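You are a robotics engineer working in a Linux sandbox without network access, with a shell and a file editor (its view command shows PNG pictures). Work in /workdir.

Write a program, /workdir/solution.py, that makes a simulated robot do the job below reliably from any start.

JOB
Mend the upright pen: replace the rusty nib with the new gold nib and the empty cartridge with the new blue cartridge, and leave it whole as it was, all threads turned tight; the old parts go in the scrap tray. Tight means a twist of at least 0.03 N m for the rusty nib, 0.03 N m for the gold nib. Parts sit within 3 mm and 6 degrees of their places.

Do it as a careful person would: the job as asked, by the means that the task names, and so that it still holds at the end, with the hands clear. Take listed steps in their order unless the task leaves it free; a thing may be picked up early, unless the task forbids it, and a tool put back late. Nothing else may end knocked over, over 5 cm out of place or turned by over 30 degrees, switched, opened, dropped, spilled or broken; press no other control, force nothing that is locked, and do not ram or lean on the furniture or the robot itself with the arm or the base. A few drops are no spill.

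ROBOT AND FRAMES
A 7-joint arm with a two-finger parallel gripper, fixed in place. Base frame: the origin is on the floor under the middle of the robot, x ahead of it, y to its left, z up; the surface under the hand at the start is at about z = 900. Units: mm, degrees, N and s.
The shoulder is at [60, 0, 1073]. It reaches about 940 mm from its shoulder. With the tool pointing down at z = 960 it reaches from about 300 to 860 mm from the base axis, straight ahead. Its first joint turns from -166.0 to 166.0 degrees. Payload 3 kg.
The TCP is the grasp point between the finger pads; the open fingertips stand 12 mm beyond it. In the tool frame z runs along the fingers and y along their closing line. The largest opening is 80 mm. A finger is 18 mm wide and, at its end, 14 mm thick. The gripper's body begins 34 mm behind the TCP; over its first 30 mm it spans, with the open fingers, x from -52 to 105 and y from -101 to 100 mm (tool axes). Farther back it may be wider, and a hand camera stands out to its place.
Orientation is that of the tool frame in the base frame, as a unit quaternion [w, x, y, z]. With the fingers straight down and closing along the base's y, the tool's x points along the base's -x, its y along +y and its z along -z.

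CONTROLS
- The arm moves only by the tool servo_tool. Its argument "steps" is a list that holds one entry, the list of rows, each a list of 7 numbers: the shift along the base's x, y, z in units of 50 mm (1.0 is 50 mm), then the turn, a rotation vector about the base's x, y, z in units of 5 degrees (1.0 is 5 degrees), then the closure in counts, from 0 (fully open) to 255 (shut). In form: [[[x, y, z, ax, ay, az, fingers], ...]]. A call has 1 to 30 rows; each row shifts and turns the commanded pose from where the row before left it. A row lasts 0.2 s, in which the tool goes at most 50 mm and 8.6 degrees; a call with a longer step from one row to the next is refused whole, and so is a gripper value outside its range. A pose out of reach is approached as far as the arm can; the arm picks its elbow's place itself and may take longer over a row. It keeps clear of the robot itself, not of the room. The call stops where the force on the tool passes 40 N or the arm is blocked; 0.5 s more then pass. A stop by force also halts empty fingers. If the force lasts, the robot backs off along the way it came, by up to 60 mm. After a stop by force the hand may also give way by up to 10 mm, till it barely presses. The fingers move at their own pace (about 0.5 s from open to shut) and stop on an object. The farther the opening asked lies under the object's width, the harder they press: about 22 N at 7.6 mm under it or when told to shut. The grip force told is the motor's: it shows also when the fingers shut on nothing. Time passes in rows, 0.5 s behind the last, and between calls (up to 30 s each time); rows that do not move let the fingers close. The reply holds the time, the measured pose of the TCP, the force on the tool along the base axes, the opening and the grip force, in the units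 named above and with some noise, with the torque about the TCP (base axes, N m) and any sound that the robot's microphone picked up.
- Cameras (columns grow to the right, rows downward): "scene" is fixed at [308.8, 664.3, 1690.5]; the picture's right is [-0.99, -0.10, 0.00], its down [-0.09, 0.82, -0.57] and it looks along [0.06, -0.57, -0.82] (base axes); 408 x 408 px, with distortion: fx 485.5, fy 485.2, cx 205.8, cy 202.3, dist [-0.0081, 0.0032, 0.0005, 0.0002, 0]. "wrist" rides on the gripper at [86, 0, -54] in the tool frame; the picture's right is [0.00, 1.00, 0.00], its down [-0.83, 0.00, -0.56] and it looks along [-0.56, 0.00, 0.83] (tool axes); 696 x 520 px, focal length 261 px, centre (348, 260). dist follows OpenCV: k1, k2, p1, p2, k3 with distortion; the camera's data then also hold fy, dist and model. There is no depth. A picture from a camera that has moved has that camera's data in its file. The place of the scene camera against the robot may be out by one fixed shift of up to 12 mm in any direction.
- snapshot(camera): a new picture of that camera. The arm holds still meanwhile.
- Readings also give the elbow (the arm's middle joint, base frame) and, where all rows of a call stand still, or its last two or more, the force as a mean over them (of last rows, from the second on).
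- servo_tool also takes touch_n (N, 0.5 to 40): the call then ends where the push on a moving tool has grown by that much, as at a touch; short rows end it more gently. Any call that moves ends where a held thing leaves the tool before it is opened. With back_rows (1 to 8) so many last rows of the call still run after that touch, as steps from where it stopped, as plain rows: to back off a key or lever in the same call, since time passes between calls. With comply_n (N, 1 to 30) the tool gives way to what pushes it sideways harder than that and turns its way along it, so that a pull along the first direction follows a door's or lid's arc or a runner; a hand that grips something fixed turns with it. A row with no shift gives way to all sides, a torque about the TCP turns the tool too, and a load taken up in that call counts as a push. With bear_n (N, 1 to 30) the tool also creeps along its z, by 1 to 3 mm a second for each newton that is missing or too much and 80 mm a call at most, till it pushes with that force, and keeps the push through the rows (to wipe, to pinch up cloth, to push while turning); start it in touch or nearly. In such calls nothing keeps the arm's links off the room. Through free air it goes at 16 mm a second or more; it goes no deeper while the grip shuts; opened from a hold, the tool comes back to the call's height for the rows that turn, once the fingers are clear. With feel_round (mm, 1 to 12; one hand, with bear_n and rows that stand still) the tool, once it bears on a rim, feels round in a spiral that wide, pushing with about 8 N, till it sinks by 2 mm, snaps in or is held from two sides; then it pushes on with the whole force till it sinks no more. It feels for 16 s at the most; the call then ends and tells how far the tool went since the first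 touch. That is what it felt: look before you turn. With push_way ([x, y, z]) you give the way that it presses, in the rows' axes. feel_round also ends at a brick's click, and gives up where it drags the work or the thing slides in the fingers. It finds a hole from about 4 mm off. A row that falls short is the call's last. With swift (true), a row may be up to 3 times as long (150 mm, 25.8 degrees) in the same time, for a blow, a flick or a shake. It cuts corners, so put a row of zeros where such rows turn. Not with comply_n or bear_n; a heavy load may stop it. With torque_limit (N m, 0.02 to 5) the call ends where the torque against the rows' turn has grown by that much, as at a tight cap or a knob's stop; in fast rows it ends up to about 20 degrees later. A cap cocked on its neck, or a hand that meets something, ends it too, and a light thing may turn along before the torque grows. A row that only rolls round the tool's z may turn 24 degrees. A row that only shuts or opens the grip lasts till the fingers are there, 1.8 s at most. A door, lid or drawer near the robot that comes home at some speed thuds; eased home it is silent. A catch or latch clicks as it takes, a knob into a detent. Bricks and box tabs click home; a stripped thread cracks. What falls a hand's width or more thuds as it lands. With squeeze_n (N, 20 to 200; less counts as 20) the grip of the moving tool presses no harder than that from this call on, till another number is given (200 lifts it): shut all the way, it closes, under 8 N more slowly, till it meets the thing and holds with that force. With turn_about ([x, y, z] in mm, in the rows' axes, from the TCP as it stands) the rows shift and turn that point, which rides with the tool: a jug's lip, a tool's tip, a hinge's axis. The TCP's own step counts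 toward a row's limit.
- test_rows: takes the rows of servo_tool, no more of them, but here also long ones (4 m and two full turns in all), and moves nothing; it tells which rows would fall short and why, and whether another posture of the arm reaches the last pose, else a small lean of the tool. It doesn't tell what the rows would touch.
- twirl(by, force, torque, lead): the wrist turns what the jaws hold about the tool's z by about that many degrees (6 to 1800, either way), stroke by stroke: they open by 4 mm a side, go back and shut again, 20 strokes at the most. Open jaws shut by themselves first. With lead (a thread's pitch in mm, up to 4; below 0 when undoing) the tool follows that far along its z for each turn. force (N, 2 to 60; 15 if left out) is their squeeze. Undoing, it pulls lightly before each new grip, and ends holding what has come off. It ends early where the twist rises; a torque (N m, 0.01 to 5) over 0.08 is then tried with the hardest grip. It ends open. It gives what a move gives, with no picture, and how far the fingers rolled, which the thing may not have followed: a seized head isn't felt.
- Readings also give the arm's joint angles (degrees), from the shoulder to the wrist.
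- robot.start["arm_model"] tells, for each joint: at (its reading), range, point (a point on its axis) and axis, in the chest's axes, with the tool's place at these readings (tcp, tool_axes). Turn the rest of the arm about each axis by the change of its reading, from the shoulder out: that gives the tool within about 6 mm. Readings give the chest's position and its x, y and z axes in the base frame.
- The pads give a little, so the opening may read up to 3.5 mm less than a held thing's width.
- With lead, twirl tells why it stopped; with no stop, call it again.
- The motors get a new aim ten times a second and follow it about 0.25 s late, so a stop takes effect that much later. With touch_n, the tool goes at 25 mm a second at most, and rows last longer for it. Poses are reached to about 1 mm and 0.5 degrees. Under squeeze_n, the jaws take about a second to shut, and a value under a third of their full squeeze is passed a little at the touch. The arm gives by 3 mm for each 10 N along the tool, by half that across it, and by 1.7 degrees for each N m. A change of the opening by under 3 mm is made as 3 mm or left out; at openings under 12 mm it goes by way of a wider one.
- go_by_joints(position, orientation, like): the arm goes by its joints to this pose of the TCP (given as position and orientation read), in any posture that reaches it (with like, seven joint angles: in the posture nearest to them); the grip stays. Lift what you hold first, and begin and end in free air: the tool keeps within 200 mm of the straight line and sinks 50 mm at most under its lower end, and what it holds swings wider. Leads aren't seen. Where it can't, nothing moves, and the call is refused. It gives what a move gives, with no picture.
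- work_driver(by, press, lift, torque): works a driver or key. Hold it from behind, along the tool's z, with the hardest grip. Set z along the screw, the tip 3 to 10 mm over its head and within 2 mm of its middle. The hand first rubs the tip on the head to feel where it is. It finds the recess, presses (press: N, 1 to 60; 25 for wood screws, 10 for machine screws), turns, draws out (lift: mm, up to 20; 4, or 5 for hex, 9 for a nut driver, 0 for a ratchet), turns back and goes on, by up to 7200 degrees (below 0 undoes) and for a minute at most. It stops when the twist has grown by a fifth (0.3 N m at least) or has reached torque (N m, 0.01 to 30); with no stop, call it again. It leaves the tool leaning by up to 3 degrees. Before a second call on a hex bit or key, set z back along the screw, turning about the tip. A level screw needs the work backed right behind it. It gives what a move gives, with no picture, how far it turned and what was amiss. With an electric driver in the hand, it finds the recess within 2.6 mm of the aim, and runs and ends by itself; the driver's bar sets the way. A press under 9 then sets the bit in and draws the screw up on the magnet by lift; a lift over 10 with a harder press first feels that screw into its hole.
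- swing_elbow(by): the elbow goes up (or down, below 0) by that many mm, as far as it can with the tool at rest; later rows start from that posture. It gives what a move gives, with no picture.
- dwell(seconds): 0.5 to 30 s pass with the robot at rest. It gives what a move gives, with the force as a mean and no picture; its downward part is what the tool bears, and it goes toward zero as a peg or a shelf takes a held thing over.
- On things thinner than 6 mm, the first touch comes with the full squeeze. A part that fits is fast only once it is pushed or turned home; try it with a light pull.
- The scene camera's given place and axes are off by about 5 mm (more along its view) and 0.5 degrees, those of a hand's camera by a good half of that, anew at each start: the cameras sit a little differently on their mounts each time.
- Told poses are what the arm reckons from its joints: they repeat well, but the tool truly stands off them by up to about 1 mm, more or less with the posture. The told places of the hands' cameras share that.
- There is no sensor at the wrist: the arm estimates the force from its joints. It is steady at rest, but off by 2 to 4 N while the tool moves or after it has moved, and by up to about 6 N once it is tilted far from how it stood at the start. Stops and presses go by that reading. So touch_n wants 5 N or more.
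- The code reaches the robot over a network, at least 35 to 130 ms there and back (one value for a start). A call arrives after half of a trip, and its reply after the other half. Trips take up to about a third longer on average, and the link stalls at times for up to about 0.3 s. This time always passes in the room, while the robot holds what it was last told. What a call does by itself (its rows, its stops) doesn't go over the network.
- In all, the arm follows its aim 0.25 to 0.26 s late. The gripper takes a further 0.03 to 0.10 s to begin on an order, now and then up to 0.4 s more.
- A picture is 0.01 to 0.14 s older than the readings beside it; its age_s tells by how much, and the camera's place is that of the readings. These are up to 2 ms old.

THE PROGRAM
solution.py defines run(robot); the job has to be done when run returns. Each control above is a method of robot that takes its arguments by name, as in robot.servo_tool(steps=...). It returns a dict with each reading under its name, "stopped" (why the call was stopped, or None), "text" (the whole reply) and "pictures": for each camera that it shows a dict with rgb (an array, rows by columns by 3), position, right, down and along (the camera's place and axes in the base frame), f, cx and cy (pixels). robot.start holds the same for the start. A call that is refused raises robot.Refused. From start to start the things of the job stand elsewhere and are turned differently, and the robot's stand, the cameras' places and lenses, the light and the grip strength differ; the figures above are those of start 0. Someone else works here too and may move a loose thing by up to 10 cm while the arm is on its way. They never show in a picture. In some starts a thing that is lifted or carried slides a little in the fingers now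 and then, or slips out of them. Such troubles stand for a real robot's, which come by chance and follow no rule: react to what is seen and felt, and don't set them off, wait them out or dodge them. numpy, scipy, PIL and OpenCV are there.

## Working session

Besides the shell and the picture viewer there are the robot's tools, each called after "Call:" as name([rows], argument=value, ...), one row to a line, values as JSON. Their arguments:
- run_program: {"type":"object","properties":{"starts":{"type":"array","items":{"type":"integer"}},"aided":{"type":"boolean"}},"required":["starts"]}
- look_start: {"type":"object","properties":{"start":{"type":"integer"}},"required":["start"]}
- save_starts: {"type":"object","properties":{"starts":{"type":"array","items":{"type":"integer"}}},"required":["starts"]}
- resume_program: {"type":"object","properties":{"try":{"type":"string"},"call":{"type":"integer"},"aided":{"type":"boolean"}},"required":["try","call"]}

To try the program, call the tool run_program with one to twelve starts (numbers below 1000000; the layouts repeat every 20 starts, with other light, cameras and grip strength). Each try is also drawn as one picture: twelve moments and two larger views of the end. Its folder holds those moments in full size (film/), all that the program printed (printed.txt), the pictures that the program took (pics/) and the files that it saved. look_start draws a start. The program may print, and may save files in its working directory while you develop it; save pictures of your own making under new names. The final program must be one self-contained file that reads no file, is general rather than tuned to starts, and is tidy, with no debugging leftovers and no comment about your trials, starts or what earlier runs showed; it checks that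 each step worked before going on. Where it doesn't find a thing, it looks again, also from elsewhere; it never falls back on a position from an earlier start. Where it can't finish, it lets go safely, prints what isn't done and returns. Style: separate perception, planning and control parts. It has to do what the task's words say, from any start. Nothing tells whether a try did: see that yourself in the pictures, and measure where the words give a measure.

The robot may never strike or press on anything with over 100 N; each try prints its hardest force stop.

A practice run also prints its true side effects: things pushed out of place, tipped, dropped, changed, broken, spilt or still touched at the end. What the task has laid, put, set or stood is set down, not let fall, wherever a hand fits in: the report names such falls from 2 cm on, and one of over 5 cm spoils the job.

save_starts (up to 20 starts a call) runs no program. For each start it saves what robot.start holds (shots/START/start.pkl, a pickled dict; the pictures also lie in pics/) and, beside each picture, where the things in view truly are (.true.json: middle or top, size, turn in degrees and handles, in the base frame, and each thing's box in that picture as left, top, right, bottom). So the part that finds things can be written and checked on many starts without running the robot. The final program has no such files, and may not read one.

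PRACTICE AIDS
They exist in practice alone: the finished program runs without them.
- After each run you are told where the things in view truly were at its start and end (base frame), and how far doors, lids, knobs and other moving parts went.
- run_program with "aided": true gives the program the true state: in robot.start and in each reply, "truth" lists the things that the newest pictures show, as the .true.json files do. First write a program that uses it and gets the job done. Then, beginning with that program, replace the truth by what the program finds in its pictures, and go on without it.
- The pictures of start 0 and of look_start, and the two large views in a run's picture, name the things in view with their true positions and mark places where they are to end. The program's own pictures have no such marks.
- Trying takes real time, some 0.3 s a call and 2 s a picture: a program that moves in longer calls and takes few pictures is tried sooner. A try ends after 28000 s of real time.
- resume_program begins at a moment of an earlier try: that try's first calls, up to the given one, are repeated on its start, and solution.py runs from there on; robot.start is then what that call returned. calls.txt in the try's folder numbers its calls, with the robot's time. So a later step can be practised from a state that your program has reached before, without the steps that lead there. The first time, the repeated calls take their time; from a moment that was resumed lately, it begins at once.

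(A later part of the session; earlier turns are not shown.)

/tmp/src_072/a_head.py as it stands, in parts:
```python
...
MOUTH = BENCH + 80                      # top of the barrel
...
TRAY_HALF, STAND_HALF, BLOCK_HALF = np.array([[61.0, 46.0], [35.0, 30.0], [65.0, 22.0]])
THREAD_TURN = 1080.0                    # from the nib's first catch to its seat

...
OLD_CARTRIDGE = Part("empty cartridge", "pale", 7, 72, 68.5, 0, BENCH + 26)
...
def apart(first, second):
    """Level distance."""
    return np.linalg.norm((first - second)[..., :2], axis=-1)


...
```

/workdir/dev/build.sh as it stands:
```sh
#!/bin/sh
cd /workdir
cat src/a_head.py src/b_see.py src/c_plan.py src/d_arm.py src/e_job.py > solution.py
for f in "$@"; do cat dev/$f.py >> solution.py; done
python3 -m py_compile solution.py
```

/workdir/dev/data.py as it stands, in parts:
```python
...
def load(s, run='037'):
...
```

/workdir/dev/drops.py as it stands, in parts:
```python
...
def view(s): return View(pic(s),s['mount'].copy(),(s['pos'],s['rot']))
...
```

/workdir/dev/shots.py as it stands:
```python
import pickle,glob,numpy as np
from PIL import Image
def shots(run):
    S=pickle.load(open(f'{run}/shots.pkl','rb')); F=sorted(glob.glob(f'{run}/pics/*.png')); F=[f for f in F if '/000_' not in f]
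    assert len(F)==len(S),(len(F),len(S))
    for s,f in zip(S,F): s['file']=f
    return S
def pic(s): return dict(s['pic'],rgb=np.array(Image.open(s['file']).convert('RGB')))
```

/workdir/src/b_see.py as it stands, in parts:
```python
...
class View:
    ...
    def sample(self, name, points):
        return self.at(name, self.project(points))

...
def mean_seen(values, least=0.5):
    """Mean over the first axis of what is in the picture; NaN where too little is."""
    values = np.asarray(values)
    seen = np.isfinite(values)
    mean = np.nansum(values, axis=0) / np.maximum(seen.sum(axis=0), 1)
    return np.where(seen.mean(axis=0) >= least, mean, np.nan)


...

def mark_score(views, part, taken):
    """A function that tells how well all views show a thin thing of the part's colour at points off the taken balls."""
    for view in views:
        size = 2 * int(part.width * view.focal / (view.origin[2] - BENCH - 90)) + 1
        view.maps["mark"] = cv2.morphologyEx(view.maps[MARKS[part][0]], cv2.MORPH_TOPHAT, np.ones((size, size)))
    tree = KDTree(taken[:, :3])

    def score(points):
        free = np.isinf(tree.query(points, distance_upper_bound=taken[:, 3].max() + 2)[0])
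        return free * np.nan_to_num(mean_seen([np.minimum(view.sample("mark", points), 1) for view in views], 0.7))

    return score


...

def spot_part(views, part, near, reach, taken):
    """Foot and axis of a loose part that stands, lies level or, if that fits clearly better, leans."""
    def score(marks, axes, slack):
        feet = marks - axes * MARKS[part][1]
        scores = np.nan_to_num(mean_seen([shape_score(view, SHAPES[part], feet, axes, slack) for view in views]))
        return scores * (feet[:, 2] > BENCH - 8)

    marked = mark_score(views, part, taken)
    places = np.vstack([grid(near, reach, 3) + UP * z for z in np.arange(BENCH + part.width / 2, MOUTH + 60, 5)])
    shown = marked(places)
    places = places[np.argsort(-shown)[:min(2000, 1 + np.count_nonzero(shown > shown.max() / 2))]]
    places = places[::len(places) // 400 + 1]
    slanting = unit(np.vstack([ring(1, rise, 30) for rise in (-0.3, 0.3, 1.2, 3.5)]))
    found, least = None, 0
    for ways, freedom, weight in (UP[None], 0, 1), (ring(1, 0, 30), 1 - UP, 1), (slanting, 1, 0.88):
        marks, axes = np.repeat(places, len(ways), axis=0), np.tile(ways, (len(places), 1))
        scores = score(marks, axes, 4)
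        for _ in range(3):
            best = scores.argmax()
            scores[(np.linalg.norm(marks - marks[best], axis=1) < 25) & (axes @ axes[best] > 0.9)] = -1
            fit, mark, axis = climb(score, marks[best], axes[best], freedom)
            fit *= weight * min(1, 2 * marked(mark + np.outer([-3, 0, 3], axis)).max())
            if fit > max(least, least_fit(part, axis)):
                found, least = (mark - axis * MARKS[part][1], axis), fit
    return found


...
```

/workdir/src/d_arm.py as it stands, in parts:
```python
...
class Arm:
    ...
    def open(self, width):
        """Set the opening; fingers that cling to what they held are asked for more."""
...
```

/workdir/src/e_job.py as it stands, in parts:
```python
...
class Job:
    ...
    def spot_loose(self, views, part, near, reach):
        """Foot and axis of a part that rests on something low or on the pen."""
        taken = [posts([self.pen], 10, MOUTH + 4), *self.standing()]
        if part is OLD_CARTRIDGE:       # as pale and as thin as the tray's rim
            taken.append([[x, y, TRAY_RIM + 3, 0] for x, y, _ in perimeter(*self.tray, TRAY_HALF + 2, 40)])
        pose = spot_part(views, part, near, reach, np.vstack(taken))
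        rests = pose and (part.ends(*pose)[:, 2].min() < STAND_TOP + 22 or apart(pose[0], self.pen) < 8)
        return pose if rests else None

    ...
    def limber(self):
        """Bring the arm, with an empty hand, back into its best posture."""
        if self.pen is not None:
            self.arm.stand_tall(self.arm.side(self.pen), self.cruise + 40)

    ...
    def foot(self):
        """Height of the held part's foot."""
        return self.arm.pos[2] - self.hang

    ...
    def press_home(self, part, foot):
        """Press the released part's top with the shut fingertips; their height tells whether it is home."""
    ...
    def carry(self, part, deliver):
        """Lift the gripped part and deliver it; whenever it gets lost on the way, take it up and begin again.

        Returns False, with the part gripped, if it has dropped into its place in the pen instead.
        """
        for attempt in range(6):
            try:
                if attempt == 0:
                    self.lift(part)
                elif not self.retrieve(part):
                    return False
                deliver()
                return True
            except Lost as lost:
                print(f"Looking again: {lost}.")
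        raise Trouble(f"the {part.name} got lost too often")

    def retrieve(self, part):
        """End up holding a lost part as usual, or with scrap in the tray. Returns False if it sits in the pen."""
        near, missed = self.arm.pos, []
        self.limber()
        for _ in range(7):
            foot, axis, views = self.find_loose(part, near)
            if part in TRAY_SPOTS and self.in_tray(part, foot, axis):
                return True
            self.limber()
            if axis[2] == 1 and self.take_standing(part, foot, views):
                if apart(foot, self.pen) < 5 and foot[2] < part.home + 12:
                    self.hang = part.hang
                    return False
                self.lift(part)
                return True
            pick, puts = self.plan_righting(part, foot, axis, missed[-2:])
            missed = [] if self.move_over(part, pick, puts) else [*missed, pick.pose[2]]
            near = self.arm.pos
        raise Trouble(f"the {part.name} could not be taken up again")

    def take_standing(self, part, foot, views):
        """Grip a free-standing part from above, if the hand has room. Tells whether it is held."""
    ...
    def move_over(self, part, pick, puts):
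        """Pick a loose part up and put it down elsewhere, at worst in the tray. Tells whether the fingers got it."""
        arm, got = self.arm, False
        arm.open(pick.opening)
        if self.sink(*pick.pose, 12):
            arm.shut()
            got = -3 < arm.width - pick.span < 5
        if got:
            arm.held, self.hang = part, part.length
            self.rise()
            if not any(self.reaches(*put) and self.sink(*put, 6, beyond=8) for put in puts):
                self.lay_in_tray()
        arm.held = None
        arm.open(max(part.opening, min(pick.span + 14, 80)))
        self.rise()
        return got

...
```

```bash
cd /workdir && ls shots | head -30 | tr '\n' ' '; python3 - <<'E'
import json,glob,numpy as np
f=sorted(glob.glob('shots/0/**/*.true.json',recursive=True)); print(f)
d=json.load(open(f[0])); 
for t in (d if isinstance(d,list) else d.get('things',d)): print(t)
E
cat dev/t14.py
```

```text
0 1 10 11 12 13 14 15 16 17 18 19 2 27 28 29 3 32 34 35 36 38 4 47 48 49 5 52 54 55 ['shots/0/pics/000_scene.true.json', 'shots/0/pics/000_wrist.true.json']
{'name': 'blue cartridge', 'centre': [434.0, 422.0, 941.0], 'size': [7.0, 7.0, 72.0], 'yaw': -104.0, 'tilt': 0, 'foot_top_z': [905.0, 977.0], 'box': [142, 328, 150, 343]}
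{'name': 'gold nib', 'centre': [445.0, 466.0, 957.0], 'size': [13.0, 13.0, 65.0], 'yaw': -104.0, 'tilt': 0, 'foot_top_z': [925.0, 990.0], 'box': [129, 355, 139, 371]}
{'name': 'pen cap', 'centre': [419.0, 260.0, 1017.0], 'size': [17.0, 20.0, 74.0], 'yaw': -90.0, 'tilt': 0, 'foot_top_z': [980.0, 1054.0], 'box': [160, 210, 174, 242]}
{'name': 'scrap tray', 'top': [420.0, 110.0, 904.0], 'size': [122.0, 92.0], 'yaw': -90.0}
{'name': 'hot foil press lever', 'centre': [793.0, 23.0, 1222.0], 'handles': [[777.0, 23.0, 1266.0]], 'moves': 'turns', 'axis': [0.0, -1.0, 0.0], 'pivot': [830.0, 23.0, 1120.0], 'now': -0.0, 'shut_open': [0.0, 65.0]}
{'name': 'blank jotter', 'centre': [600.0, -35.0, 903.0], 'size': [90.0, 125.0, 7.0], 'yaw': -91.0, 'tilt': 0, 'foot_top_z': [900.0, 907.0], 'box': [77, 115, 142, 153]}
{'name': 'hot foil press ram', 'centre': [805.0, 130.0, 1086.0], 'moves': 'slides', 'axis': [0.0, 0.0, -1.0], 'now': -0.0, 'shut_open': [0.0, 36.0]}
{'name': 'scrap tray', 'centre': [420.0, 110.0, 909.0], 'size': [130.0, 100.0, 18.0], 'yaw': -90.0, 'tilt': 0, 'foot_top_z': [900.0, 918.0], 'box': [153, 162, 211, 223]}
{'name': 'hot foil press die', 'centre': [805.0, 130.0, 969.0], 'moves': 'slides', 'axis': [0.0, 0.0, 1.0], 'now': -0.0, 'shut_open': [0.0, 18.0], 'box': [-2, 140, 3, 167]}
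{'name': 'padded envelope', 'centre': [575.0, -195.0, 903.0], 'size': [110.0, 80.0, 6.0], 'yaw': -88.0, 'tilt': 0, 'foot_top_z': [900.0, 906.0], 'box': [115, 69, 155, 103]}
{'name': 'padded envelope', 'centre': [675.0, -195.0, 903.0], 'size': [110.0, 80.0, 6.0], 'yaw': -87.0, 'tilt': 0, 'foot_top_z': [900.0, 906.0], 'box': [73, 67, 115, 100]}
{'name': 'hot foil press table', 'centre': [798.0, 130.0, 921.0], 'handles': [[699.0, 130.0, 944.0]], 'moves': 'slides', 'axis': [-1.0, 0.0, 0.0], 'now': 0.0, 'shut_open': [0.0, 130.0], 'box': [-2, 156, 46, 210]}
{'name': 'pen barrel', 'centre': [420.0, 260.0, 943.0], 'size': [15.0, 15.0, 74.0], 'yaw': -90.0, 'tilt': 0, 'foot_top_z': [906.0, 980.0], 'box': [164, 241, 175, 256]}
{'name': 'wax melter power switch', 'centre': [833.0, -197.0, 976.0], 'handles': [[833.0, -197.0, 983.0]], 'moves': 'turns', 'axis': [0.0, 0.0, -1.0], 'pivot': [833.0, -197.0, 965.0], 'now': -45.0, 'shut_open': [-45.0, 45.0], 'box': [13, 45, 30, 60]}
{'name': 'blank jotter', 'centre': [600.0, 345.0, 903.0], 'size': [90.0, 125.0, 7.0], 'yaw': -94.0, 'tilt': 0, 'foot_top_z': [900.0, 907.0], 'box': [20, 264, 105, 323]}
{'name': 'hot foil press power switch', 'centre': [820.0, 320.0, 986.0], 'handles': [[820.0, 320.0, 993.0]], 'moves': 'turns', 'axis': [0.0, 0.0, -1.0], 'pivot': [820.0, 320.0, 975.0], 'now': -45.0, 'shut_open': [-45.0, 45.0]}
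"""Tray check offline: positives (part laid) and negatives (cartridge asked for while only the nib is there)."""
import sys,re,glob; sys.path.insert(0,'dev')
from shots import *
exec(''.join(open(f'src/{n}.py').read() for n in ('a_head','b_see','c_plan','d_arm','e_job')).replace('axis), fit','axis), fit; globals()["LEAST"]=[fit]').replace('    marked = mark_score','    globals()["LEAST"]=[0]\n    marked = mark_score'))
from multiprocessing import Pool
def one(d):
    T=open(d+'/trace.txt').read(); out=[]
    try: S={s['n']:s for s in shots(d)}
    except Exception: return out
    first=True
    for m in re.finditer(r'> seen_in_tray ([a-z ]+)\n(.*?)< seen_in_tray (\w+)',T,re.S):
        ns=[int(n) for n in re.findall(r'#(\d+) snap',m.group(2))][-2:]
        t=re.findall(r'< spot_tray \[\[([-\d.]+), ([-\d.]+), 0.0\],(\d+)\]',m.group(2))[-1]
        j=Job.__new__(Job); j.tray=(np.array([float(t[0]),float(t[1]),0]),float(t[2])); j.pen=S[ns[0]]['pen']; j.seated=set()
        views=[View(pic(S[n]),S[n]['mount']) for n in ns]
        part=OLD_NIB if 'nib' in m.group(1) else OLD_CARTRIDGE
        for p,want in [(part,m.group(3)=='True' and '073_start3005' not in d+'x'*(part is OLD_NIB) or part is OLD_NIB and m.group(3)=='True')]+[(OLD_CARTRIDGE,False)]*(part is OLD_NIB and first):
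            pose=j.spot_loose(views,p,j.tray[0],80)
            e=None if pose is None else p.ends(*pose)
            out.append((d[5:],p.name,want,bool(pose is not None and j.in_tray(p,*pose)),None if e is None else (e[:,2].round().tolist(),round(inside_by(e,*j.tray,TRAY_HALF),1)),round(globals().get('LEAST',[0])[0],2)))
        first=False
    return out
if __name__=='__main__':
    with Pool(2) as P:
        for rows in P.imap(one,sorted(sum([glob.glob(f'runs/{a}_start*') for a in sys.argv[1:]],[]))):
            for r in rows: print('OK ' if r[2]==r[3] else 'BAD',*r,flush=True)
```

```bash
cd /workdir && cp -r src /tmp/src_075 && python3 - <<'E'
import re
p='src/b_see.py'; s=open(p).read()
s=s.replace('''def mark_score(views, part, taken):
    """A function that tells how well all views show a thin thing of the part's colour at points off the taken balls."""
''','''def mark_score(views, part, free):
    """A function that tells how well all views show a thin thing of the part's colour at points that are free."""
''')
s=s.replace('''    tree = KDTree(taken[:, :3])

    def score(points):
        free = np.isinf(tree.query(points, distance_upper_bound=taken[:, 3].max() + 2)[0])
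        return free * np.nan_to_num(mean_seen([np.minimum(view.sample("mark", points), 1) for view in views], 0.7))
''','''
    def score(points):
        shown = mean_seen([np.minimum(view.sample("mark", points), 1) for view in views], 0.7)
        return np.nan_to_num(shown) * free(points)
''')
s=s.replace('def spot_part(views, part, near, reach, taken):','def spot_part(views, part, near, reach, free):').replace('mark_score(views, part, taken)','mark_score(views, part, free)')
open(p,'w').write(s)
p='src/e_job.py'; s=open(p).read()
s=s.replace('''        """Foot and axis of a part that rests on something low or on the pen."""
''','''        """Foot and axis of a part that rests on the pen or on something low, in front of the tall things."""
        def free(points):
            in_front = (points - self.pen) @ self.back < WORK_DEPTH
            return in_front & np.isinf(tree.query(points, distance_upper_bound=12)[0])

''')
s=s.replace('''        pose = spot_part(views, part, near, reach, np.vstack(taken))
''','''        tree = KDTree(np.vstack(taken)[:, :3])
        pose = spot_part(views, part, near, reach, free)
''')
s=s.replace('''            self.limber()
            if axis[2] == 1 and self.take_standing(part, foot, views):
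                if apart(foot, self.pen) < 5 and foot[2] < part.home + 12:
                    self.hang = part.hang
                    return False
''','''            self.limber()
            in_pen = axis[2] == 1 and apart(foot, self.pen) < 5 and foot[2] < max(part.home + 12, MOUTH)
            if in_pen and part is OLD_CARTRIDGE:
                self.pen_top = foot[2] + part.length
                self.press_home(part, foot[2])
                return False
            if axis[2] == 1 and self.take_standing(part, foot, views):
                if in_pen:
                    self.hang = part.hang
                    return False
''')
s=s.replace('''        Returns False, with the part gripped, if it has dropped into its place in the pen instead.
''','''        Returns False if it has dropped into its place in the pen instead, where a new part is then gripped.
''')
s=s.replace("arm.held, self.hang = part, part.length\n","arm.held, self.hang = part, part.length + 12\n")
open(p,'w').write(s)
p='src/a_head.py'; s=open(p).read()
s=s.replace('''THREAD_TURN = 1080.0''','''WORK_DEPTH = 190.0                      # tall things may stand farther than this behind the pen
THREAD_TURN = 1080.0''')
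open(p,'w').write(s)
E
grep -n "self.hang" src/e_job.py; grep -n "160" src/e_job.py
```

```text
19:        self.hang = self.clip_turn = 0.0
57:        return max(BENCH + 165, tallest + (self.hang + 25 if self.arm.held else FINGERTIP + 16))
228:            if 3.5 < abs(hang - self.hang) < np.inf:
229:                self.hang = hang
244:        return self.arm.pos[2] - self.hang
265:        self.arm.held, self.hang = part, part.hang
311:        arm, over = self.arm, at_height(place, start + self.hang)
316:        arm.settle(over, hand_frame(yaw), self.hang, within=0.45)
317:        arm.move(at_height(arm.aim_pos, end + self.hang - 2 - 0.3 * force), step=2, touch_n=force)
426:        for yaw, arc in laying_plans(part, self.hang, self.tray, spot, arm.side(spot), self.obstacles()):
476:                    self.hang = part.hang
561:            arm.held, self.hang = part, part.length + 12
660:        self.push_down(NEW_NIB.home + self.hang + 3, 5, step=1)
688:        self.push_down(CAP.home + self.hang, 26)
504:        return wrist < max(hand + 20, 160)
```

```bash
cd /workdir && sed -i 's/part, part.length + 12$/part, part.length/' src/e_job.py && sed -i 's/j.seated=set()/j.seated=set(); j.stand=0; Job.back=np.zeros(3)/' dev/t14.py && sh dev/build.sh inj2 trace && awk 'length>120' src/*.py; timeout 500 python3 dev/t14.py 072 | cut -c1-3 | sort | uniq -c
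```

```text
     35 OK 
```

Call:
run_program(starts=[3009,3013], aided=true)

```text
start 3009: the program ran to its end; ended at 813 s after 422 calls; force stops 1, the hardest at 40 N; side effects: none; picture: runs/076_start3009/film.png
truly, at the start (base frame, mm): blue cartridge middle [43.0, 549.0, 941.0], turned -16.0 degrees; gold nib middle [0.0, 561.0, 957.0], turned -16.0 degrees; pen cap middle [183.0, 480.0, 1017.0], turned -45.0 degrees; scrap tray top [290.0, 375.0, 904.0], turned -45.0 degrees; spares block middle [43.0, 549.0, 915.0], turned -16.0 degrees; pen barrel middle [184.0, 481.0, 943.0], turned -45.0 degrees
truly, at the end (base frame, mm): pen cap middle [183.0, 480.0, 1017.0], turned -50.0 degrees; rusty nib middle [274.0, 399.0, 910.0], turned 87.0 degrees; empty cartridge middle [311.0, 362.0, 908.0], turned 135.0 degrees; scrap tray top [288.0, 377.0, 904.0], turned -46.0 degrees; pen barrel middle [184.0, 480.0, 943.0], turned -111.0 degrees; spares block middle [43.0, 549.0, 915.0], turned -16.0 degrees; scrap tray middle [288.0, 377.0, 909.0], turned -46.0 degrees; blank jotter middle [251.0, 668.0, 903.0], turned -49.0 degrees; blank jotter middle [177.0, 742.0, 903.0], turned -42.0 degrees; blank jotter middle [520.0, 400.0, 903.0], turned -46.0 degrees
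truly, parts that move: maker bench drawer one slides from 0 (shut) to 331 (open) mm: 0 at the start, 0 to 0 on the way, 0 at the end; hot foil press power switch turns from -45 (shut) to 45 (open) degrees: -45 at the start, -45 to -45 on the way, -45 at the end; hot foil press die slides from 0 (shut) to 18 (open) mm: -0 at the start, -0 to -0 on the way, -0 at the end; hot foil press table slides from 0 (shut) to 130 (open) mm: 0 at the start, 0 to 0 on the way, 0 at the end; hot foil press ram slides from 0 (shut) to 36 (open) mm: -0 at the start, -0 to -0 on the way, -0 at the end
INJ at [ 164.  485. 1052.]
Looking again: the empty cartridge is not between the fingers.
The pen is mended.

start 3013: the program ran to its end; ended at 710 s after 380 calls; force stops 0; side effects: none; picture: runs/076_start3013/film.png
truly, at the start (base frame, mm): blue cartridge middle [271.0, 224.0, 941.0], turned -87.0 degrees; gold nib middle [268.0, 269.0, 957.0], turned -87.0 degrees; pen cap middle [369.0, 210.0, 1017.0], turned -90.0 degrees; scrap tray top [370.0, 60.0, 904.0], turned -90.0 degrees
truly, at the end (base frame, mm): pen cap middle [368.0, 210.0, 1017.0], turned -93.0 degrees; rusty nib middle [343.0, 57.0, 910.0], turned 29.0 degrees; empty cartridge middle [373.0, 43.0, 908.0], turned -136.0 degrees; scrap tray top [370.0, 60.0, 904.0], turned -90.0 degrees; pen barrel middle [370.0, 210.0, 943.0], turned -66.0 degrees; spares block middle [270.0, 224.0, 915.0], turned -87.0 degrees; scrap tray middle [370.0, 60.0, 909.0], turned -90.0 degrees; blank jotter middle [550.0, 295.0, 903.0], turned -94.0 degrees; blank jotter middle [550.0, 400.0, 903.0], turned -87.0 degrees; blank jotter middle [550.0, -85.0, 903.0], turned -91.0 degrees
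truly, parts that move: hot foil press ram slides from 0 (shut) to 36 (open) mm: -0 at the start, -0 to -0 on the way, -0 at the end; hot foil press lever turns from 0 (shut) to 65 (open) degrees: -0 at the start, -0 to -0 on the way, -0 at the end; hot foil press power switch turns from -45 (shut) to 45 (open) degrees: -45 at the start, -45 to -45 on the way, -45 at the end; hot foil press die slides from 0 (shut) to 18 (open) mm: -0 at the start, -0 to -0 on the way, -0 at the end; hot foil press table slides from 0 (shut) to 130 (open) mm: 0 at the start, 0 to 0 on the way, 0 at the end; maker bench drawer one slides from 0 (shut) to 331 (open) mm: 0 at the start, 0 to 0 on the way, 0 at the end; maker bench drawer two slides from 0 (shut) to 331 (open) mm: 0 at the start, 0 to 0 on the way, 0 at the end
INJ at [ 362.  222. 1052.]
Looking again: the empty cartridge is not between the fingers.
The pen is mended.
```

```bash
cd /workdir && grep -n -B12 -A6 "passed\|40 N\|force on the tool pas" runs/076_start3009/trace.txt | cut -c1-200 | head -60
```

```text
309-              #189 servo t 354.6 [216.1, 428.6, 962.5] F [0.1, -0.9, 1.2] w 17.1
310-              #190 servo t 357.2 [216.5, 428.8, 942.3] F [-0.5, 0.1, 2.6] w 17.1
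311-            < sink True
312-            #191 servo t 358.8 [216.4, 428.8, 942.4] F [-0.52, 0.0, 2.69] w 6.1
313-            #192 servo t 362.0 [216.6, 428.2, 1088.5] F [-1.6, -1.9, 0.4] w 6.1
314-            > sink 43.45 -5.00 [291.2, 344.7, 916.0] 6
315-              #194 servo t 365.9 [291.7, 344.5, 1088.3] F [-0.83, -1.28, 1.99] w 6.1
316-              #195 servo t 367.0 [291.6, 344.1, 1089.0] F [-0.1, -0.3, 0.2] w 6.1
317-              #196 servo t 373.6 [291.9, 344.7, 941.5] F [-0.2, -0.9, 0.9] w 6.1
318-              #197 servo t 374.4 [291.6, 344.6, 935.8] F [-0.8, -1.7, 1.5] w 6.1
319-              #198 servo t 377.3 [291.2, 344.8, 916.9] F [-0.3, 0.9, 1.4] w 6.1 stopped in row 12: the force on the tool changed by as much 
320-            < sink True
321:            #199 servo t 378.2 [291.1, 344.8, 916.9] F [-0.9, 0.3, 3.8] w 16.8 stopped in row 1: the force on the tool passed its limit at 
322-            #200 servo t 379.4 [291.1, 344.7, 916.8] F [-0.43, 1.02, 2.0] w 29.0
323-            #201 servo t 382.6 [290.9, 344.5, 1065.3] F [-1.4, -1.8, 1.5] w 29.0
324-          < move_over True
325-          > find_loose empty cartridge [290.9, 344.5, 1065.3]
326-            #202 servo t 386.4 [291.4, 345.2, 1125.5] F [-0.17, -0.23, 1.24] w 29.0 ELBOW 93 [19, -30, 31, 135, 15, 71, 76]
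327-            #203 snap [291.4, 345.2, 1125.5] rusty nib [274, 399, 910] y87.0 t90; empty cartridge [311, 362, 908] y135.0 t90; scrap tray [288, 377, 909] y-46.0 t0
```

```bash
cd /workdir && sh dev/build.sh && python3 - <<'E'
import ast,re,collections
src=open('solution.py').read(); tree=ast.parse(src)
names=collections.Counter(re.findall(r'[A-Za-z_]\w*',src))
for n in ast.walk(tree):
    if isinstance(n,(ast.FunctionDef,ast.ClassDef)) and names[n.name]<2: print('unused def',n.name)
    if isinstance(n,(ast.Import,ast.ImportFrom)):
        for a in n.names:
            if names[(a.asname or a.name).split('.')[0]]<2: print('unused import',a.name)
    if isinstance(n,ast.FunctionDef):
        body=collections.Counter(x.id for x in ast.walk(n) if isinstance(x,ast.Name) and isinstance(x.ctx,ast.Load))
        for x in ast.walk(n):
            if isinstance(x,ast.Name) and isinstance(x.ctx,ast.Store) and x.id not in body and x.id!='_': print('unused local',n.name,x.id)
        for a in n.args.args:
            if a.arg not in body and a.arg!='self': print('unused arg',n.name,a.arg)
for n in tree.body:
    if isinstance(n,ast.Assign):
        for x in ast.walk(n.targets[0]):
            if isinstance(x,ast.Name) and names[x.id]<2: print('unused const',x.id)
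for k in re.findall(r'^\s+"(\w+)": ',src,re.M):
    if src.count('"%s"'%k)<2: print('unused map',k)
print(len(src.split('\n')))
E
grep -n -i "truth\|open(\"\|pickle\|debug\|trial\|start [0-9]" solution.py; cp solution.py /tmp/solution_077.py; cp -r src /tmp/src_077
```

```text
unused def run
1593
```

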